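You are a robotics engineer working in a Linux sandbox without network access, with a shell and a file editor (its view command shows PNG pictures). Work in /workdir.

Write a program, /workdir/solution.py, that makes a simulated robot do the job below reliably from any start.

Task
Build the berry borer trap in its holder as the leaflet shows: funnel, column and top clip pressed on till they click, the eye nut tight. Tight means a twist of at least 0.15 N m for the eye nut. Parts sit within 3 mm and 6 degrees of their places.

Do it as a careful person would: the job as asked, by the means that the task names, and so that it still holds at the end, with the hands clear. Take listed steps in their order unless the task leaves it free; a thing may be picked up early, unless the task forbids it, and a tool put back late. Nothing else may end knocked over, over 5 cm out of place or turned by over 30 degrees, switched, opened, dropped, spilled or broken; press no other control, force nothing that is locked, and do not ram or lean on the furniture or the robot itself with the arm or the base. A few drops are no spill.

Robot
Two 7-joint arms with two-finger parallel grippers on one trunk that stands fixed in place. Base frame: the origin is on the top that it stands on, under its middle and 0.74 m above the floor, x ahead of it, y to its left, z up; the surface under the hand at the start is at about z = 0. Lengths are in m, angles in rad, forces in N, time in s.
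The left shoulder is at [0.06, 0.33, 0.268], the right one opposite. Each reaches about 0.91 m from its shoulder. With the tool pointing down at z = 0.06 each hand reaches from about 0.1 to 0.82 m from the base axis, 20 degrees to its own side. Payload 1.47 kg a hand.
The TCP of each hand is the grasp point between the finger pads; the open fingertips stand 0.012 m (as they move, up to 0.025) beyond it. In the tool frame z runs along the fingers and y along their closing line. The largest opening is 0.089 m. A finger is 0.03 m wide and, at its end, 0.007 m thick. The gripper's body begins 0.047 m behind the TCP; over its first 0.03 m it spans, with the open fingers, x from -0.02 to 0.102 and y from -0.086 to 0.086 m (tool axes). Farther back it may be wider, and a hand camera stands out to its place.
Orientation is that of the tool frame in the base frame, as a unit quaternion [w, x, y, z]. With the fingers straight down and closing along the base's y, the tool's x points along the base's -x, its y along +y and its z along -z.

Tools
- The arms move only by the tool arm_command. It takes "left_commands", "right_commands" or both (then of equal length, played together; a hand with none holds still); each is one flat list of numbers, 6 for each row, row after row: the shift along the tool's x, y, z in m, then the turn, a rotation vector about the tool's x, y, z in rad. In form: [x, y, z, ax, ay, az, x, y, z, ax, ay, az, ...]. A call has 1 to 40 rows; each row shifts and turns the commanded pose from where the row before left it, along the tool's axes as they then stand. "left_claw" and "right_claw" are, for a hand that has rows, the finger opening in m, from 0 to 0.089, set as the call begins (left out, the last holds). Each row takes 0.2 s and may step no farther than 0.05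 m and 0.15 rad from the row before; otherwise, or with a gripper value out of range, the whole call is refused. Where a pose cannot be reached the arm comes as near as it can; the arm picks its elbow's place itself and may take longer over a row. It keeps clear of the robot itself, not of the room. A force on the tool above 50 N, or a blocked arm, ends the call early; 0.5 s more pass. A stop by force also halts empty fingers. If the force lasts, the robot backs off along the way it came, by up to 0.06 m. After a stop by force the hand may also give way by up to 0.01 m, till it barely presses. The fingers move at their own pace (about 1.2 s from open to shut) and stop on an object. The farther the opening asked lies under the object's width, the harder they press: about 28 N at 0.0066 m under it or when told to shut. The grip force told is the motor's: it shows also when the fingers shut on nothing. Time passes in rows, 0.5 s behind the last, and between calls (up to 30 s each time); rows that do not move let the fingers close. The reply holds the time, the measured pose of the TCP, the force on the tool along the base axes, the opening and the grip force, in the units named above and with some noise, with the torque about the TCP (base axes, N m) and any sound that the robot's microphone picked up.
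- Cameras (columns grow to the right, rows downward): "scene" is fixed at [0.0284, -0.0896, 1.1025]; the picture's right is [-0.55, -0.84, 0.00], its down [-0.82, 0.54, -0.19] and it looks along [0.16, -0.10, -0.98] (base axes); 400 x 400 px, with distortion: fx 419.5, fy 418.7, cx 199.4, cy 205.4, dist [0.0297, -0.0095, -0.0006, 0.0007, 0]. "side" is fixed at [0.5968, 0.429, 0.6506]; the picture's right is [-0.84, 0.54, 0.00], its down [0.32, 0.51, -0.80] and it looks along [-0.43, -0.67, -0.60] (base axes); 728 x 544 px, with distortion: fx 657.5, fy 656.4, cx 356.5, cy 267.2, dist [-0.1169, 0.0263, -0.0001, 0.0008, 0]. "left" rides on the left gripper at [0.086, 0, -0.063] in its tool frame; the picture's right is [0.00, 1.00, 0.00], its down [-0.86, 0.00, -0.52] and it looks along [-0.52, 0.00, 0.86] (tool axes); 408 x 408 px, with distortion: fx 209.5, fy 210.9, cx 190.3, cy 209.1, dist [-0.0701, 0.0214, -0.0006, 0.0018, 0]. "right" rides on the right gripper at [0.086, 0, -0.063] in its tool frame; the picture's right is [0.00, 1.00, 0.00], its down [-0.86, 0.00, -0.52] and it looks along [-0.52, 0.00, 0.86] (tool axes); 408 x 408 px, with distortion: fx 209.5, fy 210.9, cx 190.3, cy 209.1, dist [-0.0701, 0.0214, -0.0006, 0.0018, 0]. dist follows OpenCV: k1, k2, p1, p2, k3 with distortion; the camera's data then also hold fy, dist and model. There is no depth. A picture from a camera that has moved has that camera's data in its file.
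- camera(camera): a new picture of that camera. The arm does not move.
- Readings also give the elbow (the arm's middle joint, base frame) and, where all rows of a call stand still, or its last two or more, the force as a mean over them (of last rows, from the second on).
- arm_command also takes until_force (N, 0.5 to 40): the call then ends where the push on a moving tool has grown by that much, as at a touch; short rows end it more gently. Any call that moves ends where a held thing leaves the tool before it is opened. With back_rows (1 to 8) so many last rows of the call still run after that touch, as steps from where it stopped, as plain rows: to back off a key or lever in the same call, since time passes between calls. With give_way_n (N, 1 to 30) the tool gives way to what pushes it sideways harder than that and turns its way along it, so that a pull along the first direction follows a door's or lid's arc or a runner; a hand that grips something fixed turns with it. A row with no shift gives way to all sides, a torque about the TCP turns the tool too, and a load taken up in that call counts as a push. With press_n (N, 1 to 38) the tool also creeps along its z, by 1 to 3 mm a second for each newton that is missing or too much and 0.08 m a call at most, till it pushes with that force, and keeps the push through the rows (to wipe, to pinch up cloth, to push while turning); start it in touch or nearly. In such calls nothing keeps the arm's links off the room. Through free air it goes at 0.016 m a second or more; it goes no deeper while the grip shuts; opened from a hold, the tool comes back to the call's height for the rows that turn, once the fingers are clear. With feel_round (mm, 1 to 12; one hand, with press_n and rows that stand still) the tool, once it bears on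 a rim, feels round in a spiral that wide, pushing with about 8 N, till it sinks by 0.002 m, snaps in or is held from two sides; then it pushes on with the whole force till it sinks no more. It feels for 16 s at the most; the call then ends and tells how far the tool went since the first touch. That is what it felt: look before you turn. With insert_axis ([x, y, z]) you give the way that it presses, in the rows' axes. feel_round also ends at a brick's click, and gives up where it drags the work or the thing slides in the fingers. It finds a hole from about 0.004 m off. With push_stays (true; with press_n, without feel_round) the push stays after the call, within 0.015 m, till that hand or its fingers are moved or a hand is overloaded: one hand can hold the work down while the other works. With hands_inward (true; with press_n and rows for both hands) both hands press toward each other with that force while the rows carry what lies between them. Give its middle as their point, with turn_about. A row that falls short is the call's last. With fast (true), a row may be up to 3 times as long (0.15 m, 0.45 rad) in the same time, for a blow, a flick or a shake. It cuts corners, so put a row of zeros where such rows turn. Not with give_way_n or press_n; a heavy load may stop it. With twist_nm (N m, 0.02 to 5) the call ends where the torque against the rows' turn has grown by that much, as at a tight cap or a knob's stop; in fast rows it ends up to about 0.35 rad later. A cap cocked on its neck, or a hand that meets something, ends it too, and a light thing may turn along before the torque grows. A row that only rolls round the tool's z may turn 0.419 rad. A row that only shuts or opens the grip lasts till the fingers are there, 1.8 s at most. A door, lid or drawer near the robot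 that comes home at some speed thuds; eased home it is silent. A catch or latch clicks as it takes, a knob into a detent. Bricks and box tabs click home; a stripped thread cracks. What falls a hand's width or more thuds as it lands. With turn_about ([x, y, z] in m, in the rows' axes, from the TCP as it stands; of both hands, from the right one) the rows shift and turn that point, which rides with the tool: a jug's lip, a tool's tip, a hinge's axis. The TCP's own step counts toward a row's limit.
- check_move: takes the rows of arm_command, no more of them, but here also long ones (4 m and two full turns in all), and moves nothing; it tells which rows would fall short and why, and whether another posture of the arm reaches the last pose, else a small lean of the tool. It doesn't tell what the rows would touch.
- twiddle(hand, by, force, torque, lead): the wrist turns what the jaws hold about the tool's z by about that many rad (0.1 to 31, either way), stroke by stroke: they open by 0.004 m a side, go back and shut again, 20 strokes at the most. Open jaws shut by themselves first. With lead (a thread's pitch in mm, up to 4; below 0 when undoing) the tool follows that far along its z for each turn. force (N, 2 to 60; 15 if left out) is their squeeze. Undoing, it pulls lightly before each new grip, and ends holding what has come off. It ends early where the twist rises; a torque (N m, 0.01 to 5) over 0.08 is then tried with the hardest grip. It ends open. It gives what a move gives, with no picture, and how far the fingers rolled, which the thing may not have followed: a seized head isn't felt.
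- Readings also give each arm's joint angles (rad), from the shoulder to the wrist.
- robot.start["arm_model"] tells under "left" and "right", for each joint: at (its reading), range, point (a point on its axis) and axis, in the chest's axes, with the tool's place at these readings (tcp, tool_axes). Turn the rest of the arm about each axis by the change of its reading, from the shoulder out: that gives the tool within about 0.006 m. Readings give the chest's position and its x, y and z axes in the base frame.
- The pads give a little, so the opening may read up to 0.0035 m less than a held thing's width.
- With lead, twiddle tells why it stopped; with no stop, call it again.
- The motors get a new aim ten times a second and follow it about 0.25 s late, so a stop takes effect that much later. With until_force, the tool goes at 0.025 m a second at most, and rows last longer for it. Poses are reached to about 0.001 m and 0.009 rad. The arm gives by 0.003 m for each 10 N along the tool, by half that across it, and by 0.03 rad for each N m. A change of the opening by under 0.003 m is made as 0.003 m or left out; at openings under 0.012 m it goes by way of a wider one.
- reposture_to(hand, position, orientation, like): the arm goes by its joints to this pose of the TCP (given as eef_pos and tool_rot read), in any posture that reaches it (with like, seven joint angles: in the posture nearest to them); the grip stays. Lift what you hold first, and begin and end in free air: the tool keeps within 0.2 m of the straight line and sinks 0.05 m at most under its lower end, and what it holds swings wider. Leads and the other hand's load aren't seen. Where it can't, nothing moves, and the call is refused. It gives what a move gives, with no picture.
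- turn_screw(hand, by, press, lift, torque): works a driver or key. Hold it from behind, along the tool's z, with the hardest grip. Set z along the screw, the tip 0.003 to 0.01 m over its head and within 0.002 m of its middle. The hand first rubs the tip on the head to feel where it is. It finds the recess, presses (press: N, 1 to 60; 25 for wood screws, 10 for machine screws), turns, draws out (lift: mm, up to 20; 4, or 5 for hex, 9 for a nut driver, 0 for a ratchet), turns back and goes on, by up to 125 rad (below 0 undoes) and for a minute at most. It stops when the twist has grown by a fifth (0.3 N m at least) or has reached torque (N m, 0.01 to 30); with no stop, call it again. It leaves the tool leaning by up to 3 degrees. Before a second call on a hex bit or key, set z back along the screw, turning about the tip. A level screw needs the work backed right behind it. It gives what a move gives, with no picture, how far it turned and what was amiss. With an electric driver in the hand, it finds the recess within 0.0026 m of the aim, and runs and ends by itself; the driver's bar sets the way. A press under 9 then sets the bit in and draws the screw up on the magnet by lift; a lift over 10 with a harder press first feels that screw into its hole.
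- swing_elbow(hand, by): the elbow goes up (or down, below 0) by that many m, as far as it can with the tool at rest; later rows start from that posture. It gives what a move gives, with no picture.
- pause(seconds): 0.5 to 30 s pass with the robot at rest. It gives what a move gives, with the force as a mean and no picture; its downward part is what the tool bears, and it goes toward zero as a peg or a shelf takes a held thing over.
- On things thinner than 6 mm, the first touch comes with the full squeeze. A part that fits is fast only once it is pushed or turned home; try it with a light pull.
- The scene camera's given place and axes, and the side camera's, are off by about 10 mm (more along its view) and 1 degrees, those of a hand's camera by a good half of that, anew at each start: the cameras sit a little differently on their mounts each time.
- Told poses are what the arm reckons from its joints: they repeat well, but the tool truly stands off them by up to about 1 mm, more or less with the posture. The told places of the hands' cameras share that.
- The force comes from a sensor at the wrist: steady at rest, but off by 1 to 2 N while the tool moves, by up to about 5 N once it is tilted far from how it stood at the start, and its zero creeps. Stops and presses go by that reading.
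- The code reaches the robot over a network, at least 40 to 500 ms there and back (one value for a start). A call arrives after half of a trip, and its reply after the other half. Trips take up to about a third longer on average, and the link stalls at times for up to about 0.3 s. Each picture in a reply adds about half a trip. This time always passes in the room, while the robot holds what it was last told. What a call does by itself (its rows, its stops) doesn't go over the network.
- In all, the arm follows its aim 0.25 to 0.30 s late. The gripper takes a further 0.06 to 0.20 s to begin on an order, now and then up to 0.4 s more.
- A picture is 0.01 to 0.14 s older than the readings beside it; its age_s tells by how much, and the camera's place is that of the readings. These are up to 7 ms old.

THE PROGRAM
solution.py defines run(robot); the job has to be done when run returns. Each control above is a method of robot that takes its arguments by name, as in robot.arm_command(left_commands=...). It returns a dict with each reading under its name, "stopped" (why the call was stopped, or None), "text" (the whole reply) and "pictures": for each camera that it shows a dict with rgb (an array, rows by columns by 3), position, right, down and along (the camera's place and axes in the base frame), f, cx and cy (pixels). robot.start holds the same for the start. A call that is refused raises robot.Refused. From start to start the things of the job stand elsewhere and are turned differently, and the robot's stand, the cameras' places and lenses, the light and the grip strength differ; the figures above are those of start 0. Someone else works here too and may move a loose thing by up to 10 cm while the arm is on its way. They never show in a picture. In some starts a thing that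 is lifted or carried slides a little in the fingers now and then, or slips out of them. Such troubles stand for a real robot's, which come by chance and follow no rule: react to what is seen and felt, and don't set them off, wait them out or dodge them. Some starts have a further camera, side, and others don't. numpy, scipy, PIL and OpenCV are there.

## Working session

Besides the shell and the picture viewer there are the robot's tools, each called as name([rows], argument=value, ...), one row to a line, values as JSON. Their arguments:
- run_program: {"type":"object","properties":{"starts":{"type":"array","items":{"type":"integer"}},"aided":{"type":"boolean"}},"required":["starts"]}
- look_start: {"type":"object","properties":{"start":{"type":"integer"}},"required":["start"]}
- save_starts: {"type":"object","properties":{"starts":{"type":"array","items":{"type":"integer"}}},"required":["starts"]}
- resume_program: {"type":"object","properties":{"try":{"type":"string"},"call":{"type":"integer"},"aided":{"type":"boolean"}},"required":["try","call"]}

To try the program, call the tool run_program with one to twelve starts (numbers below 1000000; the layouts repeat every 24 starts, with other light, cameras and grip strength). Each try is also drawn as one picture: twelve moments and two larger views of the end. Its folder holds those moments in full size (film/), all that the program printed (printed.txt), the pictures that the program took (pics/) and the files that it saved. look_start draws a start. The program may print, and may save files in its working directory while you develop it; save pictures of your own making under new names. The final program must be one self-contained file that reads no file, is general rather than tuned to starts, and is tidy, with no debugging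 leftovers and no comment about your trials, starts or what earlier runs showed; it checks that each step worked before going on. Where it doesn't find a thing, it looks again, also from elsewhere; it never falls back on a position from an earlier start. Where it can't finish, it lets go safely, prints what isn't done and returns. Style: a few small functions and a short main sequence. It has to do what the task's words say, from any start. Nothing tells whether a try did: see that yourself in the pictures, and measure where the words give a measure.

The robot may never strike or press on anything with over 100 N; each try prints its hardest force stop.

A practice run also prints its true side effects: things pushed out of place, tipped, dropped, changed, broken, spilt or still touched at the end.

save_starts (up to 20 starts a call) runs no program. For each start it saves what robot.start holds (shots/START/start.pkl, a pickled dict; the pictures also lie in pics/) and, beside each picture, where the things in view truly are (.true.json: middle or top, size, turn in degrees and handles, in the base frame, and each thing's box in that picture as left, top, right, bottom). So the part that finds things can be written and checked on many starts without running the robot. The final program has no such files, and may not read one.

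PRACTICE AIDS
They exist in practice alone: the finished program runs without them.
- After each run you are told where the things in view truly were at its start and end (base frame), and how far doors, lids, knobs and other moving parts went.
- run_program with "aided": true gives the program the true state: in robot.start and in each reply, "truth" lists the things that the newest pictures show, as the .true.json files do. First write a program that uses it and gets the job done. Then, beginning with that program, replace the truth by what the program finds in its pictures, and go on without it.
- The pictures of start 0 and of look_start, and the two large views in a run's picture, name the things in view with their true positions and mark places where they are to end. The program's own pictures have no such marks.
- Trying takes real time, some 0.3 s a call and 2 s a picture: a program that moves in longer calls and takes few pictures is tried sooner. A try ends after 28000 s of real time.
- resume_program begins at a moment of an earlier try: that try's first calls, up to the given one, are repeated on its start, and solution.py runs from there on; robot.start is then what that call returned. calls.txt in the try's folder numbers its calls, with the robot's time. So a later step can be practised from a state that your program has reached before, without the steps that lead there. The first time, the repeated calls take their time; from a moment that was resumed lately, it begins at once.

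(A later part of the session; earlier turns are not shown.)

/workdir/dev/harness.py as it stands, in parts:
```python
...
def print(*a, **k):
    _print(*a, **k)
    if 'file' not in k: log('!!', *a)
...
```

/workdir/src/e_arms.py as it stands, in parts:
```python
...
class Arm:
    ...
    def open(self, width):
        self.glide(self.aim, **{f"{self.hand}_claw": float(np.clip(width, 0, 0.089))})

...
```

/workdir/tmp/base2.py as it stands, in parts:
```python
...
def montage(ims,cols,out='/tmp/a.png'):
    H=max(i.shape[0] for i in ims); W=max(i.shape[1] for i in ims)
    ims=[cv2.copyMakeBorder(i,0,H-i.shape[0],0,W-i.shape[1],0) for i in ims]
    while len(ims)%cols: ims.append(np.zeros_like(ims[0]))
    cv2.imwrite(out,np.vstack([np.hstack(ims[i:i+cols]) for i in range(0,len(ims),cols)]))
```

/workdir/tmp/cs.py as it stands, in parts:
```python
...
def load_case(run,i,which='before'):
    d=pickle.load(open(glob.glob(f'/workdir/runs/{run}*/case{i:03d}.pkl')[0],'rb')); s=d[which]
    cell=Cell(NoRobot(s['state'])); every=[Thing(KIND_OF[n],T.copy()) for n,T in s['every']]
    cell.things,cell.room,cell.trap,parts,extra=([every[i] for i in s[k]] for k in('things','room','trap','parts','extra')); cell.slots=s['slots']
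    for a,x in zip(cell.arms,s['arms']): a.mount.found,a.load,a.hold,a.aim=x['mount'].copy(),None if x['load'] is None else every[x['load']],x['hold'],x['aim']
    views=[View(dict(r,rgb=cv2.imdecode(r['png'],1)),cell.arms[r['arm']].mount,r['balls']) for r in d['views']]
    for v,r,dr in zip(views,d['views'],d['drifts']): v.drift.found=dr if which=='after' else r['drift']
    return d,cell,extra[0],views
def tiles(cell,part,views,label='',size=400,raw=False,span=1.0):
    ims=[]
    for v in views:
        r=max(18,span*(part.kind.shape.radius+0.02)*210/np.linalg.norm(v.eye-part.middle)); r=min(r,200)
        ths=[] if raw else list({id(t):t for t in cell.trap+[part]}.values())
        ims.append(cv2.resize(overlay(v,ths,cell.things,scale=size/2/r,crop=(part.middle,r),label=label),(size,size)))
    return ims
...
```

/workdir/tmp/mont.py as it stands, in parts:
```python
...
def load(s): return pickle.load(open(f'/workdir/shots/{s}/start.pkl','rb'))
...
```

```bash
cd /workdir && cat src/d_sight.py; cat dev/harness.py; cat build.sh; cat tmp/cs.py tmp/sn.py tmp/ed.py tmp/sum.sh
```

```text
# ---------------------------------------------------------------- sight

class Slack:
    """How far some things, or a camera, may be off along and about the axes of a frame."""

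    def __init__(self, metres, degrees, frame=None, things=()):
        self.spread = np.r_[np.broadcast_to(metres, 3), np.broadcast_to(degrees, 3) * DEG]
        self.frame, self.things = frame, things
        self.found = np.zeros(6)  # the correction so far, in units of the spread

    @property
    def pose(self):
        return pose(*(self.found * self.spread).reshape(2, 3))

    def correct(self, step):
        before = self.pose
        self.found = self.found + step
        for thing in self.things:
            thing.pose = self.frame @ self.pose @ inv(self.frame @ before) @ thing.pose


def sample(image, pixels):
    """The image's values at some pixels, interpolated."""
    flat = pixels.reshape(-1, pixels.shape[-2], 2).astype(np.float32)
    values = cv2.remap(image, flat, None, cv2.INTER_LINEAR, borderMode=cv2.BORDER_REPLICATE)
    return values.reshape(pixels.shape[:-1] + image.shape[2:])


class View:
    """A picture, with the robot as it stood."""

    def __init__(self, picture, mount, robot_balls):
        self.image = cv2.GaussianBlur(picture["rgb"].astype(np.float32), (0, 0), 0.6)
        axes = Rotation.from_matrix(np.c_[picture["right"], picture["down"], picture["along"]])
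        self.told, self.mount, self.drift = pose(picture["position"], axes.as_matrix()), mount, Slack(0.8 * MM, 0.15)
        self.lens = np.array([[picture["f"], 0, picture["cx"]], [0, picture["fy"], picture["cy"]], [0, 0, 1]])
        self.distortion = np.array(picture["dist"], float)
        grid = np.mgrid[1.5:self.image.shape[0]:4, 1.5:self.image.shape[1]:4][::-1].transpose(1, 2, 0)
        rays = cv2.undistortPoints(grid.reshape(-1, 1, 2), self.lens, self.distortion).reshape(grid.shape)
        rays = unit(np.dstack([rays, np.ones(grid.shape[:2])])) @ self.pose[:3, :3].T
        centres = robot_balls[:, :3] - self.eye
        along = rays @ centres.T
        struck = (along > 0) & ((centres ** 2).sum(1) - along ** 2 < (robot_balls[:, 3] + MM) ** 2)
        self.robot_depth = np.where(struck, along, 9).min(-1)
        colours = self.colours(self.image[2::4, 2::4])
        bench = (rays[..., 2] < -0.4) & (self.robot_depth == 9) & (np.abs(colours - BENCH.colour[0]) < BENCH.colour[1]).all(-1)
        self.bench_colour = np.median(np.vstack([colours[bench], np.tile(BENCH.colour[0], (50, 1))]), 0)

    @property
    def pose(self):
        return self.told @ self.mount.pose @ self.drift.pose

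    @property
    def eye(self):
        return self.pose[:3, 3]

    @staticmethod
    def colours(rgb):
        return np.log(rgb + 8) @ np.array([[1 / 3, 1, 0.5], [1 / 3, -1, 0.5], [1 / 3, 0, -1]], np.float32)

    def likeness(self, colour, pixels):
        """How much the picture has a colour at some pixels, from 0 to 1."""
        off = (self.colours(sample(self.image, pixels)) - self.bench_colour - colour[0]) / colour[1]
        return 1 / (1 + ((off ** 2).sum(-1) / 3) ** 3)

    def project(self, points):
        """The pixels of some points, and whether the picture shows them unhidden by the robot."""
        local = apply(inv(self.pose), points)
        x, y = (local[..., i] / np.maximum(local[..., 2], MM) for i in (0, 1))
        k1, k2, p1, p2, k3 = self.distortion
        r = np.minimum(x * x + y * y, 3)
        gain = 1 + r * (k1 + r * (k2 + r * k3))
        u = (x * gain + 2 * p1 * x * y + p2 * (r + 2 * x * x)) * self.lens[0, 0] + self.lens[0, 2]
        v = (y * gain + 2 * p2 * x * y + p1 * (r + 2 * y * y)) * self.lens[1, 1] + self.lens[1, 2]
        shown = (local[..., 2] > 0.02) & (u > 2) & (v > 2) & (u < self.image.shape[1] - 3) & (v < self.image.shape[0] - 3)
        depth = self.robot_depth[(v * shown / 4).astype(int), (u * shown / 4).astype(int)]
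        return np.stack([u, v], -1), shown & ((local ** 2).sum(-1) < depth ** 2)

    def shows(self, points, things):
        """Whether the picture shows some points, unhidden by the robot and by some things."""
        shown, eye = self.project(points)[1], self.eye
        rays = unit(points - eye)
        for thing in things:
            shape, frame = thing.kind.shape, inv(thing.pose)
            near = shown & (np.linalg.norm(np.cross(rays, thing.middle - eye), axis=1) < shape.radius)
            if near.any():
                shown[near] = ~shape.hides(apply(frame, points[near]), apply(frame, eye), -0.1 * MM)
        return shown

    def outline(self, thing, others):
        """The points of a thing's outline that show, their pixels, and the outline's normals there."""
        points, along = thing.kind.shape.outline(apply(inv(thing.pose), self.eye))
        points, along = apply(thing.pose, points), along @ thing.pose[:3, :3].T
        shown = self.shows(points, [other for other in others if other is not thing])
        pixels = self.project(points[shown])[0]
        tangents = self.project(points[shown] + 0.1 * MM * along[shown])[0] - pixels
        return points[shown], pixels, unit(tangents[:, ::-1] * [1, -1] + 1e-12)

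    @cached_property
    def edges(self):
        """For each pixel, how much it lies on an edge, as a vector at twice the angle of the edge's normal."""
        scale = np.linalg.norm(self.image, axis=2, keepdims=True) + 40
        gx, gy = (cv2.Scharr(self.image, -1, *order) / (32 * scale) for order in ((1, 0), (0, 1)))
        doubled = np.dstack([(gx * gx - gy * gy).sum(2), 2 * (gx * gy).sum(2)])
        strength = np.sqrt(np.linalg.norm(doubled, axis=2)) + 1e-6
        return doubled / (strength * (cv2.dilate(strength, np.ones((3, 3))) + 0.02))[..., None]

    def nearest_edges(self, pixels, normals, reach):
        """How far along each normal the best edge lies, and how clear it is."""
        steps = np.arange(-reach - 1, reach + 1.01, 0.5)
        line = pixels[:, None] + steps[:, None] * normals[:, None]
        profile = sum(sample(self.image, line + k * normals[:, None, ::-1] * [1, -1]) for k in (-1, 0, 1)) / 3
        slope = np.linalg.norm(profile[:, 2:] - profile[:, :-2], axis=-1)
        before, here, after = slope[:, :-2], slope[:, 1:-1], slope[:, 2:]
        contrast = (here >= before) * (here > after) * here / (np.linalg.norm(profile[:, 2:-2], axis=-1) + 40)
        offsets = steps[2:-2] + 0.25 * (before - after) / np.minimum(before - 2 * here + after, -1e-6)
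        best = np.arange(len(pixels)), (np.sqrt(contrast) * np.exp(-(steps[2:-2] / reach) ** 2)).argmax(1)
        return np.clip(offsets[best], -reach, reach), np.minimum(contrast[best] / 0.1, 1) ** 2


def fit(views, things, slacks, others, reaches=(4, 2.5, 1.5, 1.5)):
    """Correct the slacks, and each view's drift, till the things' outlines lie on the pictures' edges."""
    slacks = list(slacks) + [view.drift for view in views]
    for reach in reaches:
        blocks = []
        for view, thing in itertools.product(views, things):
            points, pixels, normals = view.outline(thing, others)
            if len(points) < 5:
                continue
            moved = view.project(points + 0.01 * MM * np.eye(3)[:, None])[0]
            gradient = ((moved - pixels) * normals).sum(-1).T / (0.01 * MM)
            rows = np.zeros((len(points), len(slacks), 6))
            for i, slack in enumerate(slacks):
                if thing in slack.things or slack in (view.mount, view.drift):
                    frame, sense = (slack.frame, 1) if slack.things else (view.pose, -1)
                    levers = np.stack([gradient, np.cross(points - frame[:3, 3], gradient)], 1) @ frame[:3, :3]
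                    rows[:, i] = sense * levers.reshape(-1, 6) * slack.spread
            blocks.append((rows.reshape(len(points), -1), *view.nearest_edges(pixels, normals, reach)))
        if not blocks:
            return
        rows, offsets, clarity = map(np.concatenate, zip(*blocks))
        found, step = np.concatenate([slack.found for slack in slacks]), np.zeros(rows.shape[1])
        for scale in np.array([2, 1, 1, 1]) * max(0.5, reach / 4):
            weighted = rows.T * (clarity / (1 + ((offsets - rows @ step) / scale) ** 2) ** 2 / (3 * scale) ** 2)
            step = np.linalg.solve(weighted @ rows + np.eye(len(step)), weighted @ offsets - found)
        for slack, part in zip(slacks, step.reshape(-1, 6)):
            slack.correct(part)


def agreement(thing, views, others, shifts=np.zeros((1, 3)), blurs=None):
    """How well a thing's outline and colour agree with the pictures, from 0 to 1, for each of some shifts."""
    sums, counts = np.zeros((2, len(shifts))), np.zeros((2, 1))
    for i, view in enumerate(views):
        points, _, normals = view.outline(thing, others)
        filling = apply(thing.pose, thing.kind.shape.filling)
        filling = filling[view.shows(filling, [other for other in others if other is not thing])]
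        if len(points) > 4 and len(filling):
            (x, y), stride = normals.T, len(points) // 120 + 1 if blurs else 1
            edges = sample(blurs[i] if blurs else view.edges, view.project(points[::stride] + shifts[:, None])[0])
            sums[0] += stride * (edges * np.c_[x * x - y * y, 2 * x * y][::stride]).sum((1, 2))
            sums[1] += view.likeness(thing.kind.colour, view.project(filling + shifts[:, None])[0]).sum(1)
            counts += [[len(points)], [len(filling)]]
    outline, colour = sums / (counts + [[50], [3]])
    return outline * (0.25 + 0.75 * np.minimum(colour / 0.6, 1))


def search(thing, views, others, frame, span, turn, loose, trust=1.0):
    """Try a thing's poses across a frame's x-y plane and about its z axis, fit the best; returns its agreement.

    Its present pose is preferred by the factor trust.
    """
    start, step = thing.pose, max(span / 5, 2 * MM)
    offsets = np.arange(-round(span / step), round(span / step) + 1) * step
    shifts = np.array(list(itertools.product(offsets, offsets))) @ frame[:3, :2].T
    angles = np.linspace(-turn, turn, 2 * int(np.ceil(turn / max(2 * step / thing.kind.shape.radius, 0.07))) + 1)
    turned = [frame @ spin(Z, angle) @ inv(frame) @ start for angle in angles]
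    widths = [step * view.lens[0, 0] / np.linalg.norm(thing.middle - view.eye) for view in views]
    blurs = [cv2.GaussianBlur(view.edges, (0, 0), 0.6 * width) for view, width in zip(views, widths)]
    scores = np.array([agreement(Thing(thing.kind, T), views, [o for o in others if o is not thing], shifts, blurs)
                       for T in turned]).reshape(len(angles), len(offsets), len(offsets))
    scores[scores < ndimage.maximum_filter(scores, 3)] = 0
    peaks = [best for best in np.argsort(-scores, axis=None)[:4] if scores.flat[best] > 0.6 * scores.max() > 0]
    results, reach, drifts = [], round(1.5 + np.median(widths)), [view.drift.found for view in views]
    for thing.pose in [start] + [pose(shifts[best % len(shifts)]) @ turned[best // len(shifts)] for best in peaks]:
        fit(views, [thing], [Slack(*loose, pose(thing.middle, frame[:3, :3]), [thing])], others, (reach, reach, 2.5, 1.5))
        results.append((agreement(thing, views, others)[0] * (1 if results else trust), thing.pose))
        for view, drift in zip(views, drifts):
            view.drift.found = drift
    rating, thing.pose = max(results, key=lambda result: result[0])
    return rating


def likely_spots(kind, rest, views, others):
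    """The places on the bench where the pictures best show a patch of a kind's colour and size."""
    step, height = max(4 * MM, kind.shape.radius / 10), apply(rest, kind.shape.filling)[:, 2].mean()
    grid = np.mgrid[-0.17:1.05:step, -0.9:0.6:step]
    points = np.dstack([*grid, np.full(grid[0].shape, height)])
    votes, counts = np.zeros((2, *grid[0].shape))
    for view in views:
        covered = np.zeros(view.image.shape[:2], np.uint8)
        for other in others:
            for solid in (other.kind.bulk if other.kind.berth else other.kind.shape).solids:
                corners = apply(other.pose, solid.reshape(-1, 3))
                if apply(inv(view.pose), corners)[:, 2].min() > 0.02:
                    cv2.fillConvexPoly(covered, cv2.convexHull(view.project(corners)[0].round().astype(np.int32)), 1)
        pixels, shown = view.project(points)
        shown &= sample(cv2.dilate(covered, None), pixels) == 0
        weight = shown / ((points - view.eye) ** 2).sum(-1)
        votes += weight * view.likeness(kind.colour, pixels)
        counts += weight
    votes /= counts + 2
    size = kind.shape.radius / step
    patches = ndimage.gaussian_filter(votes, 0.3 * size) - ndimage.gaussian_filter(votes, size)
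    patches[patches < ndimage.maximum_filter(patches, int(size) + 2)] = 0
    best = np.argsort(-patches, axis=None)[:6]
    return points.reshape(-1, 3)[best[patches.flat[best] > 0.02]] * [1, 1, 0]


ON_BENCH = (0.02, 0.02, 0.3 * MM), (0.3, 0.3, 20)
IN_HAND = (0.01, 0.01, 1.5 * MM), (1, 1, 15)  # z along the closing line
SURE, PLAUSIBLE = 0.33, 0.17  # agreements


def best_views(thing, views, others):
    """The nearest of the views that show much of a thing."""
    filling, others = apply(thing.pose, thing.kind.shape.filling), [other for other in others if other is not thing]
    showing = [view for view in views if view.shows(filling, others).mean() > 0.3]
    return sorted(showing, key=lambda view: np.linalg.norm(view.eye - thing.middle))[:4 + int(20 * thing.kind.shape.radius)]


def find_on_bench(kind, views, others, rests):
    """The thing of a kind that agrees best with the pictures, and its agreement."""
    results = [(0.0, None)]
    for rest in rests:
        for spot in likely_spots(kind, rest, views, others):
            thing = Thing(kind, pose(spot) @ rest)
            turn = PI / kind.symmetry if lean_of(rest) % PI < 0.01 else PI
            span = 0.005 + 0.45 * kind.shape.radius
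            near = best_views(thing, views, others)
            results.append((search(thing, near, others, pose(spot), span, turn, ON_BENCH) if near else 0, thing))
            if results[-1][0] > SURE:
                return results[-1]
    return max(results, key=lambda result: result[0])


# ================================================================ dev harness (not in the final program)
import json, pickle, time, os, sys, traceback, glob
np.set_printoptions(precision=4, suppress=True, linewidth=200)
KIND_OF = {v.name: v for v in list(globals().values()) if isinstance(v, Kind)}
DEV = dict(resume=None, stop=None, n=0, parts=[], cases=0, after=None, t0=time.process_time())
_trace = None
def log(*a):
    global _trace
    if _trace is None: _trace = open('trace.txt', 'w')
    print(*a, file=_trace, flush=True)
def stack_names():
    return '>'.join(f.name for f in traceback.extract_stack()[:-2] if f.name in globals() or f.name in dir(Arm) + dir(Cell))
class Tap:
    def __init__(s, robot): s.robot, s.start, s.Refused = robot, robot.start, robot.Refused
    def __getattr__(s, name):
        f = getattr(s.robot, name)
        def g(**k):
            who = stack_names().split('mount>')[-1].split('survey>')[-1].replace('>go_to_any>travel','>go').replace('>glide','').replace('persist>', '').replace('set_part>', '').replace('>go_by_joints', '').replace('>call', '').replace('>steer', '').replace('>find_way>go_by_joints', '')
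            hand = k.get('hand') or k.get('camera') or ('left' if 'left_commands' in k else 'right')
            opts = {a: (np.round(b, 4).tolist() if not isinstance(b, str) else b) for a, b in k.items() if a not in ('hand', 'camera', 'position', 'orientation', 'like') and 'commands' not in a}
            rows = np.reshape(k.get(hand + '_commands', []), (-1, 6))
            if len(rows) > 1 or rows.any(): opts['rows'] = f"{len(rows)}:{(rows.sum(0)[:3] * 1000).round(1).tolist()}{(rows.sum(0)[3:] / DEG).round(1).tolist()}"
            cpu = time.process_time() - DEV.get('cpu', 0); last = DEV.get('last', s.start)
            leg = dict(hand=hand, left=last['left_joint angles'], right=last['right_joint angles'], like=k.get('like'), w=(last['left_width'], last['right_width']))
            try: r = f(**k)
            except s.robot.Refused as e:
                if name == 'reposture_to': print(json.dumps(dict(leg, refused=str(e))), file=open('legs.txt', 'a'))
                log('   REFUSED', name, hand, who, str(e)[:160]); raise
            finally: DEV['cpu'] = time.process_time()
            if name == 'reposture_to': print(json.dumps(dict(leg, dt=r['clock'] - last['clock'] - min(cpu, 30), got=r[hand + '_joint angles'])), file=open('legs.txt', 'a'))
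            if name != 'camera': DEV['last'] = r
            DEV['n'] += 1
            extra = ''
            if name != 'camera':
                extra = f"t{r['clock']:.0f} p{(np.array(r[hand + '_eef_pos']) * 1000).round(1).tolist()} w{r[hand + '_width'] * 1000:.1f} F{r[hand + '_force']}" + (f" T{r[hand + '_wrist_torque']}" if 'twist_nm' in k or name == 'twiddle' else '')
                notes = [l for l in r['text'].splitlines() if not l.startswith(('left_', 'right_', 'chest', 'clock', 'truth')) and 'joints allow' not in l]
                extra += ' ' + ' | '.join(notes).replace("the force on the tool changed by as much as was asked; the commanded pose now lies on the row's line, as far along as the tool got",'FORCE')[:260]
            log(DEV['n'], name[:6], hand[0].upper(), who, opts or '', extra)
            return r
        return g
_view_init = View.__init__
def _init(self, picture, mount, robot_balls):
    _view_init(self, picture, mount, robot_balls)
    self.raw = dict({k: v for k, v in picture.items() if k != 'rgb'}, png=cv2.imencode('.png', picture['rgb'])[1], balls=robot_balls, n=DEV['n'])
View.__init__ = _init
def snapshot(cell, extra=()):
    every = list({id(t): t for t in cell.things + cell.room + cell.trap + DEV['parts'] + list(extra)}.values())
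    ix = lambda ts: [every.index(t) for t in ts]
    return dict(every=[(t.name, t.pose.copy()) for t in every], things=ix(cell.things), room=ix(cell.room), trap=ix(cell.trap), parts=ix(DEV['parts']), extra=ix(extra),
                slots=cell.slots, state={k: v for k, v in cell.state.items() if k != 'pictures'}, n=DEV['n'],
                arms=[dict(mount=a.mount.found.copy(), load=every.index(a.load) if a.load else None, hold=a.hold, aim=a.aim, failures=list(a.failures)) for a in cell.arms])
def restore(cell, s):
    every = [Thing(KIND_OF[n], T.copy()) for n, T in s['every']]
    cell.things, cell.room, cell.trap, DEV['parts'], extra = ([every[i] for i in s[k]] for k in ('things', 'room', 'trap', 'parts', 'extra'))
    cell.slots = s['slots']
    for a, d in zip(cell.arms, s['arms']):
        a.mount.found, a.load, a.hold, a.aim, a.failures = d['mount'].copy(), None if d['load'] is None else every[d['load']], d['hold'], d['aim'], d['failures']
    return extra
def pack(cell, views): return [dict(v.raw, arm=[a.mount for a in cell.arms].index(v.mount), drift=v.drift.found.copy()) for v in views]
def case(kind, cell, part, views, call, **more):
    d = dict(kind=kind, before=snapshot(cell, [part]), views=pack(cell, views), who=stack_names(), **more)
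    before, t = part.pose.copy(), time.process_time()
    DEV['ratings'] = []
    result = call()
    d.update(after=snapshot(cell, [part]), result=result, drifts=[v.drift.found.copy() for v in views], ratings=DEV['ratings'])
    DEV['cases'] += 1
    pickle.dump(d, open(f"case{DEV['cases']:03d}.pkl", 'wb'))
    D = inv(before) @ part.pose
    log(f"   CASE {DEV['cases']} {kind} {part.name}: {result} ratings {np.round(DEV['ratings'], 2).tolist()} moved {((part.middle - apply(before, part.kind.shape.middle)) * 1000).round(1).tolist()} turned {(turn_of(D) / DEG).round(1).tolist()} cpu {time.process_time() - t:.1f}")
    return result
_search = search
def search(*a, **k):
    r = _search(*a, **k); DEV.setdefault('ratings', []).append(r); return r
_see_again, _see_load, _is_seated, _survey, _mount, _run, _find = Cell.see_again, Cell.see_load, is_seated, Cell.survey, mount, run, Cell.find
Cell.see_again = lambda cell, part, views: case('again', cell, part, views, lambda: _see_again(cell, part, views))
Cell.see_load = lambda cell, arm, views: case('load', cell, arm.load, views, lambda: _see_load(cell, arm, views))
def is_seated(cell, step, part, views): return case('seated', cell, part, views, lambda: _is_seated(cell, step, part, views), step=DEV['step'])
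def _dev_find(cell, thing, views, places=()):
    DEV['ratings'] = []; n = len(views)
    try: return _find(cell, thing, views, places)
    finally:
        DEV['views'] = views
        log(f"   FOUND {thing.name} at {(thing.middle * 1000).round().tolist()} lean {lean_of(thing.pose) / DEG:.0f} best {max(DEV['ratings'], default=0):.2f} of {len(DEV['ratings'])} new views {len(views) - n}")
        if len(views) > n:
            DEV['cases'] += 1
            pickle.dump(dict(kind='find', before=snapshot(cell, [thing]), after=snapshot(cell, [thing]), views=pack(cell, views), drifts=[v.drift.found.copy() for v in views], places=places, result=None, ratings=[], who=''), open(f"case{DEV['cases']:03d}.pkl", 'wb'))
Cell.find = _dev_find
def _dev_survey(cell, kinds):
    if DEV['resume']:
        restore(cell, DEV['snap']); DEV['parts'].sort(key=lambda p: cell.trap.index(p) if p in cell.trap else 99)
    else:
        DEV['parts'] = _survey(cell, kinds)
        pickle.dump(dict(kind='survey', before=snapshot(cell, cell.trap), after=snapshot(cell, cell.trap), views=pack(cell, DEV['views']), drifts=[v.drift.found.copy() for v in DEV['views']], result=None, ratings=[], who=''), open('case000.pkl', 'wb'))
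        log('   MOUNTS', [(a.mount.found * a.mount.spread * [1e3, 1e3, 1e3, 57, 57, 57]).round(1).tolist() for a in cell.arms])
    return DEV['parts']
Cell.survey = _dev_survey
class Halt(BaseException): pass
ALL_STEPS = list(STEPS)
def mount(cell, step, part):
    i = DEV['step'] = ALL_STEPS.index(step)
    if DEV['resume'] and i < DEV['resume'][1]: return
    DEV['cell'] = cell
    pickle.dump(snapshot(cell), open(f'snap{i:02d}.pkl', 'wb'))
    log(f"== STEP {i} {step.kind.name} after call {DEV['n']} clock {cell.state['clock']:.0f} cpu {time.process_time() - DEV['t0']:.0f}")
    if DEV['stop'] == i:
        if DEV['after']: DEV['after'](cell, step, part)
        raise Halt
    return _mount(cell, step, part)
_print = print
def print(*a, **k):
    _print(*a, **k)
    if 'file' not in k: log('!!', *a)
def run(robot):
    tap = Tap(robot)
    if DEV['resume']:
        folder, i, *end = DEV['resume']
        DEV['snap'] = pickle.load(open(glob.glob(f'/workdir/runs/{folder}*/snap' + ('end' if end else f'{i:02d}') + '.pkl')[0], 'rb'))
        tap.start = dict(DEV['snap']['state'], **robot.start); DEV['n'] = DEV['snap']['n']; DEV['step'] = i
        if i: globals()['clear_holder'] = lambda *a: None
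    try: _run(tap)
    except Halt: pass
    except Exception:
        log(traceback.format_exc()); raise
    finally:
        log(f"== END calls {DEV['n']} cpu {time.process_time() - DEV['t0']:.0f}")
        if 'cell' in DEV: pickle.dump(snapshot(DEV['cell']), open('snapend.pkl', 'wb'))
#!/bin/bash
# usage: build.sh [final | "python lines" [extra files]]
cd /workdir; cat src/[a-y]_*.py > solution.py
if [ "$1" != final ]; then cat dev/harness.py >> solution.py; for f in "${@:2}"; do cat $f >> solution.py; done; echo "$1" >> solution.py; fi
python3 -c "import solution" && wc -l solution.py; rm -rf __pycache__
# view cases: cs.py RUN case [case...]
exec(open('/workdir/tmp/base2.py').read())
KIND_OF={v.name:v for v in KINDS}
class NoRobot:
    def __init__(s,st): s.start=st
def load_case(run,i,which='before'):
    d=pickle.load(open(glob.glob(f'/workdir/runs/{run}*/case{i:03d}.pkl')[0],'rb')); s=d[which]
    cell=Cell(NoRobot(s['state'])); every=[Thing(KIND_OF[n],T.copy()) for n,T in s['every']]
    cell.things,cell.room,cell.trap,parts,extra=([every[i] for i in s[k]] for k in('things','room','trap','parts','extra')); cell.slots=s['slots']
    for a,x in zip(cell.arms,s['arms']): a.mount.found,a.load,a.hold,a.aim=x['mount'].copy(),None if x['load'] is None else every[x['load']],x['hold'],x['aim']
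    views=[View(dict(r,rgb=cv2.imdecode(r['png'],1)),cell.arms[r['arm']].mount,r['balls']) for r in d['views']]
    for v,r,dr in zip(views,d['views'],d['drifts']): v.drift.found=dr if which=='after' else r['drift']
    return d,cell,extra[0],views
def tiles(cell,part,views,label='',size=400,raw=False,span=1.0):
    ims=[]
    for v in views:
        r=max(18,span*(part.kind.shape.radius+0.02)*210/np.linalg.norm(v.eye-part.middle)); r=min(r,200)
        ths=[] if raw else list({id(t):t for t in cell.trap+[part]}.values())
        ims.append(cv2.resize(overlay(v,ths,cell.things,scale=size/2/r,crop=(part.middle,r),label=label),(size,size)))
    return ims
if __name__=='__main__' and sys.argv[0].endswith('cs.py'):
    ims=[]; raw='raw' in sys.argv; args=[a for a in sys.argv[2:] if a!='raw']
    for i in args:
        d,cell,part,views=load_case(sys.argv[1],int(i),'after')
        ims+=tiles(cell,part,views[-4:],f"{i} {d['kind']} {np.round(d['ratings'][-1:],2)}")
        if raw: ims+=tiles(cell,part,views[-4:],'',raw=True)
    montage(ims,4)
exec(open('/workdir/tmp/cs.py').read().split("if __name__")[0])
def load_snap(run,i):
    s=pickle.load(open(glob.glob(f'/workdir/runs/{run}*/snap{i if isinstance(i,str) else "%02d"%i}.pkl')[0],'rb'))
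    cell=Cell(NoRobot(s['state'])); every=[Thing(KIND_OF[n],T.copy()) for n,T in s['every']]
    cell.things,cell.room,cell.trap,parts=([every[i] for i in s[k]] for k in('things','room','trap','parts')); cell.slots=s['slots']
    for a,x in zip(cell.arms,s['arms']): a.mount.found,a.load,a.hold,a.aim,a.failures=x['mount'].copy(),None if x['load'] is None else every[x['load']],x['hold'],x['aim'],x['failures']
    return cell,parts
def topmap(cell,balls=(),out='/tmp/a.png',k=900):
    im=np.full((int(1.4*k),int(1.3*k),3),255,np.uint8); f=lambda p:np.stack([(p[...,0]+0.2)*k,(0.6-p[...,1])*k],-1).astype(np.int32)
    for t in cell.things+cell.room[1:2]:
        for so in t.kind.bulk.solids: cv2.polylines(im,[cv2.convexHull(f(apply(t.pose,so.reshape(-1,3))))],True,(0,0,0),1)
    for b in list(balls)+[a.chain.base[i] for a in cell.arms for i in(0,5)]: cv2.circle(im,tuple(map(int,f(b))),int(b[3]*k),(0,0,255),1)
    cv2.imwrite(out,im)
def sub(p,a,b):
    s=open(p).read(); assert s.count(a)==1,(p,a,s.count(a)); open(p,'w').write(s.replace(a,b))
def between_(p,a,b,new):
    s=open(p).read(); assert s.count(a)==1,(p,a,s.count(a)); i=s.index(a); j=s.index(b,i+1) if b else len(s); open(p,'w').write(s[:i]+new+s[j:])
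A,B,C,D,E,F,G=['/workdir/src/'+f for f in 'a_poses.py b_shapes.py c_things.py d_sight.py e_arms.py f_cell.py g_job.py'.split()]
# sum.sh RUN : one line per start
for d in /workdir/runs/$1_*; do echo "$(basename $d): $(grep -c REFUSED $d/trace.txt) refusals; $(grep -E '== (STEP|END)' $d/trace.txt | tail -2 | tr '\n' ' ')"; done
```

```bash
cd /workdir; cat tmp/base2.py; ls runs | tail -20; ls dev tmp | head -120
```

```text
import sys,glob,json,os,pickle,time
for f in sorted(glob.glob('/workdir/src/[a-y]_*.py')): exec(compile(open(f).read(),f,'exec'))
np.set_printoptions(precision=4,suppress=True,linewidth=170)
KINDS=[v for v in list(globals().values()) if isinstance(v,Kind)]
def runlog(n,name='log.pkl'): return pickle.load(open(glob.glob(f'/workdir/runs/{n}*/{name}')[0],'rb'))
exec(open('/workdir/dev/truth.py').read())
def overlay(v,things,others=None,scale=2,crop=None,rot=True,label=''):
    im=cv2.resize((255*(np.clip(v.image[:,:,::-1],0,255)/255.)**0.8).astype(np.uint8),None,fx=scale,fy=scale,interpolation=cv2.INTER_CUBIC)
    for t in things:
        for u in v.outline(t,things if others is None else others)[1]: cv2.circle(im,tuple(int(round(8*((x+0.5)*scale-0.5))) for x in u),6,(255,255,0),-1,shift=3)
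    if crop is not None:
        c=v.project(np.array(crop[0])[None])[0][0]; r=crop[1]; im=cv2.getRectSubPix(im,(int(2*r*scale),)*2,tuple(map(float,(c+0.5)*scale)))
    if rot and v.pose[2,1]>0: im=im[::-1,::-1]
    im=im.copy(); cv2.putText(im,str(label),(3,14),0,0.45,(0,255,255),1); return im
def montage(ims,cols,out='/tmp/a.png'):
    H=max(i.shape[0] for i in ims); W=max(i.shape[1] for i in ims)
    ims=[cv2.copyMakeBorder(i,0,H-i.shape[0],0,W-i.shape[1],0) for i in ims]
    while len(ims)%cols: ims.append(np.zeros_like(ims[0]))
    cv2.imwrite(out,np.vstack([np.hstack(ims[i:i+cols]) for i in range(0,len(ims),cols)]))
018_start30
018_start31
018_start8
019_start1
020_start1
020_start3
021_start1
022_start3
022_start5
023_start3
024_start3
025_start3
026_start0
026_start1
026_start2
026_start5
026_start6
026_start8
027_start6
028_start6
dev:
collect1.py
ex1.py
ex2.py
ex3.py
ex4.py
exlib.py
harness.py
holders.pkl
kin1.py
lib0.py
mock.py
models.py
nut1.py
nut2.py
p0_geom.py
p1_shape.py
st1.py
st12.py
st2.py
st3.py
st4.py
st5.py
truth.py
vane1.py
view0.py

tmp:
a.png
b.png
b0.pkl
base.py
base2.py
bundle.py
c.png
col.py
cs.py
ed.py
hold.py
m.py
mockall.sh
mont.py
pan.py
scene_a.png
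scene_b.png
sheet.py
sn.py
sum.sh
sv.py
t.py
t1.py
t2.py
t3.py
t4.py
t5.py
t6.py
t7.py
truth0.pkl
```

View /workdir/start0/pics/000_side.png

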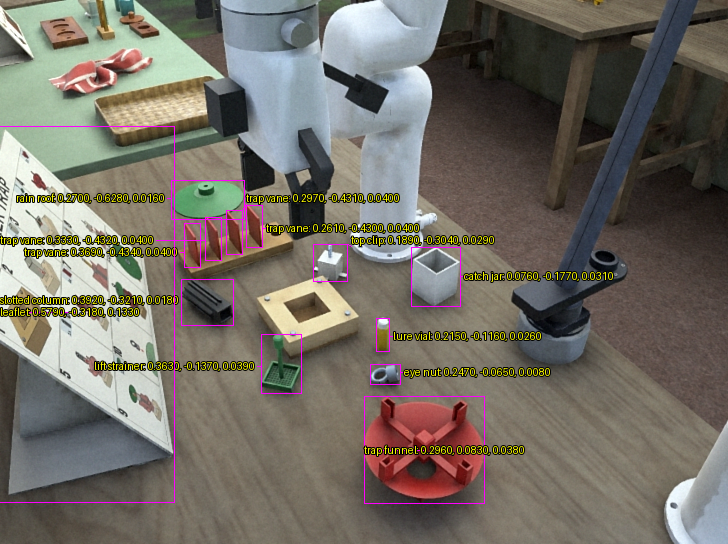

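```bash
cd /workdir && export OMP_NUM_THREADS=1 OPENBLAS_NUM_THREADS=1 && grep -n -E "CASE [1-5] |lower" runs/026_start6/trace.txt | head -14 | cut -c1-260; grep -n -A8 -E "CASE 9 " runs/026_start8/trace.txt | cut -c1-260; grep -n -A4 -E "CASE 10 " runs/026_start8/trace.txt | cut -c1-260; python3 tmp/cs.py 026_start6 2 3
```

```text
48:   CASE 1 again catch jar: True ratings [0.51] moved [-0.2, -0.4, 0.0] turned [-0.1, -0.0, 0.9] cpu 0.1
58:   CASE 2 load catch jar: True ratings [0.45] moved [-0.7, 0.5, 1.0] turned [-0.2, -0.1, 0.2] cpu 0.2
64:   CASE 3 load catch jar: True ratings [0.4] moved [1.9, -0.3, 0.0] turned [-0.0, 0.6, 0.6] cpu 0.3
65:48 arm_co L lower {'rows': '2:[2.1, -1.8, 6.6][-0.4, 0.1, 0.8]'} t91 p[258.5, -162.2, 94.7] w50.0 F[-0.3, 0.2, -0.7] 
66:49 arm_co L lower>touch {'until_force': 4, 'rows': '21:[7.8, -0.3, 30.1][0.0, 0.0, -0.1]'} t94 p[259.6, -161.5, 76.3] w50.0 F[1.2, -0.4, -0.9] stopped in row 14 (left hand): FORCE
67:50 arm_co L lower {'rows': '1:[-1.6, -1.2, -2.7][0.1, -0.1, 0.1]'} t95 p[259.3, -162.5, 79.8] w50.0 F[2.6, 0.6, -0.7] 
68:51 camera L lower>look  
69:52 camera R lower>look  
70:   CASE 4 load catch jar: True ratings [0.35] moved [-1.5, -0.3, -0.4] turned [1.2, -0.4, 0.6] cpu 0.3
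71:53 arm_co L lower {'rows': '1:[0.9, 1.4, -0.4][0.6, -1.2, 0.6]'} t97 p[260.3, -161.0, 79.6] w50.0 F[3.3, -0.1, -1.4] 
72:54 arm_co L lower>touch {'until_force': 4, 'rows': '11:[4.2, -0.1, 15.4][0.0, -0.0, 0.0]'} t99 p[260.1, -161.4, 72.3] w50.0 F[2.2, 0.9, -1.6] stopped in row 7 (left hand): FORCE
73:55 arm_co L lower {'rows': '1:[-0.9, -0.1, -2.9][0.2, -0.2, 0.2]'} t100 p[260.1, -160.9, 75.1] w50.0 F[3.7, 1.4, -1.4] 
74:56 camera L lower>look  
75:57 camera R lower>look  
157:   CASE 9 load lift strainer: True ratings [0.24] moved [0.3, -0.3, 0.6] turned [0.3, -1.3, 0.3] cpu 0.3
158-87 arm_co L present>move {'rows': '2:[-0.0, -0.9, 31.4][0.6, 1.2, 0.2]'} t160 p[275.2, -128.9, 165.8] w12.7 F[0.1, 0.4, -0.2] 
159-88 camera L present>look  
160-89 camera R present>look  
161-90 repost R present>watch>look_at>go  t161 p[293.0, -299.5, 143.4] w88.8 F[0.2, 0.4, -0.3] 
162-91 repost R present>watch>look_at>go  t166 p[300.4, -232.9, 118.0] w88.8 F[0.1, 0.2, -0.2] 
163-92 camera R present>watch>look_at>look  
164-   CASE 10 load lift strainer: True ratings [0.26] moved [0.5, 0.8, 0.2] turned [0.2, 1.4, 0.8] cpu 0.4
165-93 arm_co L lower {'rows': '2:[1.0, 1.1, 7.2][0.2, -1.5, 0.8]'} t168 p[275.2, -130.6, 158.7] w12.7 F[0.1, -0.2, -0.2] 
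164:   CASE 10 load lift strainer: True ratings [0.26] moved [0.5, 0.8, 0.2] turned [0.2, 1.4, 0.8] cpu 0.4
165-93 arm_co L lower {'rows': '2:[1.0, 1.1, 7.2][0.2, -1.5, 0.8]'} t168 p[275.2, -130.6, 158.7] w12.7 F[0.1, -0.2, -0.2] 
166-94 arm_co L lower>touch {'until_force': 4, 'rows': '40:[0.0, 0.6, 59.6][-0.0, -0.0, 0.0]'} t169 p[275.5, -131.0, 156.7] w12.7 F[0.2, 0.5, 0.5] stopped in row 4 (left hand): FORCE
167-95 arm_co L lower {'rows': '1:[-0.7, -0.1, -3.0][-0.1, -0.1, 0.1]'} t170 p[274.7, -129.7, 160.1] w12.7 F[0.0, -0.1, 0.0] 
168-96 camera L lower>look  
```

View /tmp/a.png

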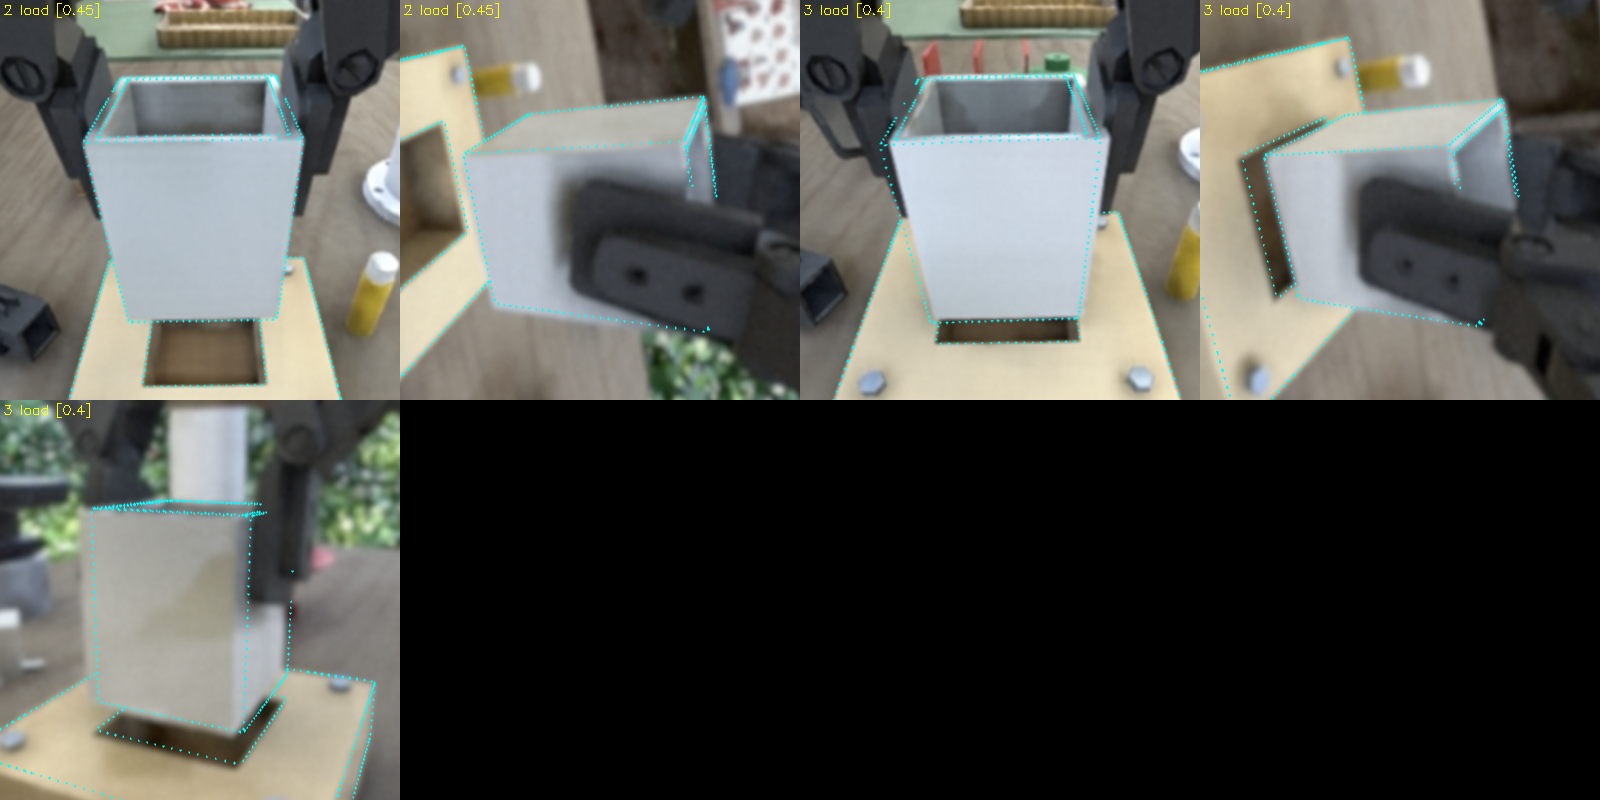

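```bash
cd /workdir && export OMP_NUM_THREADS=1 OPENBLAS_NUM_THREADS=1 && cat > tmp/t.py <<'E'
exec(open('/workdir/tmp/sn.py').read())
for run in ['026_start0','026_start1','026_start2','026_start5','026_start6','026_start8']:
    print(run, [l.strip() for l in open(f'runs/{run}/trace.txt') if 'MOUNTS' in l])
    R={0:[],1:[]}
    for f in sorted(glob.glob(f'runs/{run}/case*.pkl')):
        d=pickle.load(open(f,'rb'))
        if d['kind']=='load' and 'present' in d['who'] and 'hand_over' not in d['who']:
            for v,dr in zip(d['views'],d['drifts']): R[v['arm']].append(dr*[.8,.8,.8,.15,.15,.15])
    for a in R: print('  arm',a,len(R[a]),'mean',np.mean(R[a],0).round(2),'sd',np.std(R[a],0).round(2))
d,cell,part,views=load_case('026_start6',3,'before')
print([ (dr*[.8,.8,.8,.15,.15,.15]).round(2) for dr in d['drifts']],[v['age_s'] for v in d['views']])
ims=tiles(cell,part,views,'before',size=520,span=1.3)
montage(ims,3)
E
python3 tmp/t.py
```

```text
026_start0 ['MOUNTS [[2.5, -0.8, -2.2, 0.3, -0.2, -0.2], [1.0, 2.8, 16.1, -0.3, 0.7, 0.5]]']
  arm 0 32 mean [ 0.05 -0.32 -0.6  -0.    0.04 -0.05] sd [0.43 0.66 0.48 0.1  0.06 0.04]
  arm 1 28 mean [-0.06  0.08 -0.08 -0.    0.01  0.02] sd [0.24 0.29 0.21 0.03 0.03 0.04]
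026_start1 ['MOUNTS [[0.4, -3.2, -3.9, -0.0, 0.0, 0.0], [-3.6, 0.7, -1.5, 0.1, 0.4, 0.3]]']
  arm 0 29 mean [ 0.07 -0.11  0.08  0.    0.01 -0.01] sd [0.14 0.25 0.28 0.03 0.03 0.02]
  arm 1 31 mean [-0.08 -0.13 -0.25  0.03 -0.    0.01] sd [0.19 0.16 0.28 0.03 0.02 0.03]
026_start2 ['MOUNTS [[1.6, -0.9, 7.9, -0.1, 0.1, -0.0], [1.3, 1.5, 7.2, -0.0, 0.3, 0.1]]']
  arm 0 34 mean [-0.01  0.1  -0.51 -0.02 -0.03 -0.01] sd [0.39 0.27 0.31 0.05 0.06 0.05]
  arm 1 26 mean [ 0.   -0.01 -0.08  0.    0.   -0.01] sd [0.24 0.2  0.26 0.03 0.02 0.02]
026_start5 ['MOUNTS [[-4.2, 3.0, -3.5, -0.2, -0.5, 0.2], [-2.0, -1.6, -0.2, -0.4, -0.2, -0.1]]']
  arm 0 40 mean [ 0.44  0.59  0.32 -0.07  0.03  0.04] sd [0.43 0.49 0.44 0.06 0.05 0.05]
  arm 1 35 mean [-0.09  0.04 -0.29 -0.    0.01 -0.02] sd [0.25 0.35 0.41 0.05 0.03 0.05]
026_start6 ['MOUNTS [[-4.3, -4.6, -6.0, 0.5, 0.1, 0.9], [-2.0, 1.0, 1.1, -0.9, -0.0, 0.1]]']
  arm 0 16 mean [-0.5  -0.1  -0.11 -0.02 -0.06 -0.04] sd [0.45 0.29 0.21 0.05 0.07 0.04]
  arm 1 19 mean [-0.51  1.27  0.53 -0.16 -0.07  0.02] sd [0.37 0.61 0.42 0.07 0.05 0.07]
026_start8 ['MOUNTS [[-1.2, 2.5, 9.4, 0.3, 0.0, -0.3], [4.0, 1.4, -3.9, -0.2, 0.3, -0.8]]']
  arm 0 30 mean [-0.11  0.04 -0.36  0.01 -0.01 -0.01] sd [0.24 0.15 0.33 0.04 0.03 0.03]
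  arm 1 37 mean [-0.11  0.15  0.08 -0.01  0.01 -0.02] sd [0.18 0.18 0.21 0.03 0.03 0.03]
[array([-1.38, -0.15, -0.43, -0.02, -0.1 , -0.02]), array([-0.16,  1.89,  0.56, -0.2 , -0.05,  0.12]), array([-0.14,  1.42, -0.19, -0.18,  0.01,  0.03])] [0.019, 0.032, 0.046]
```

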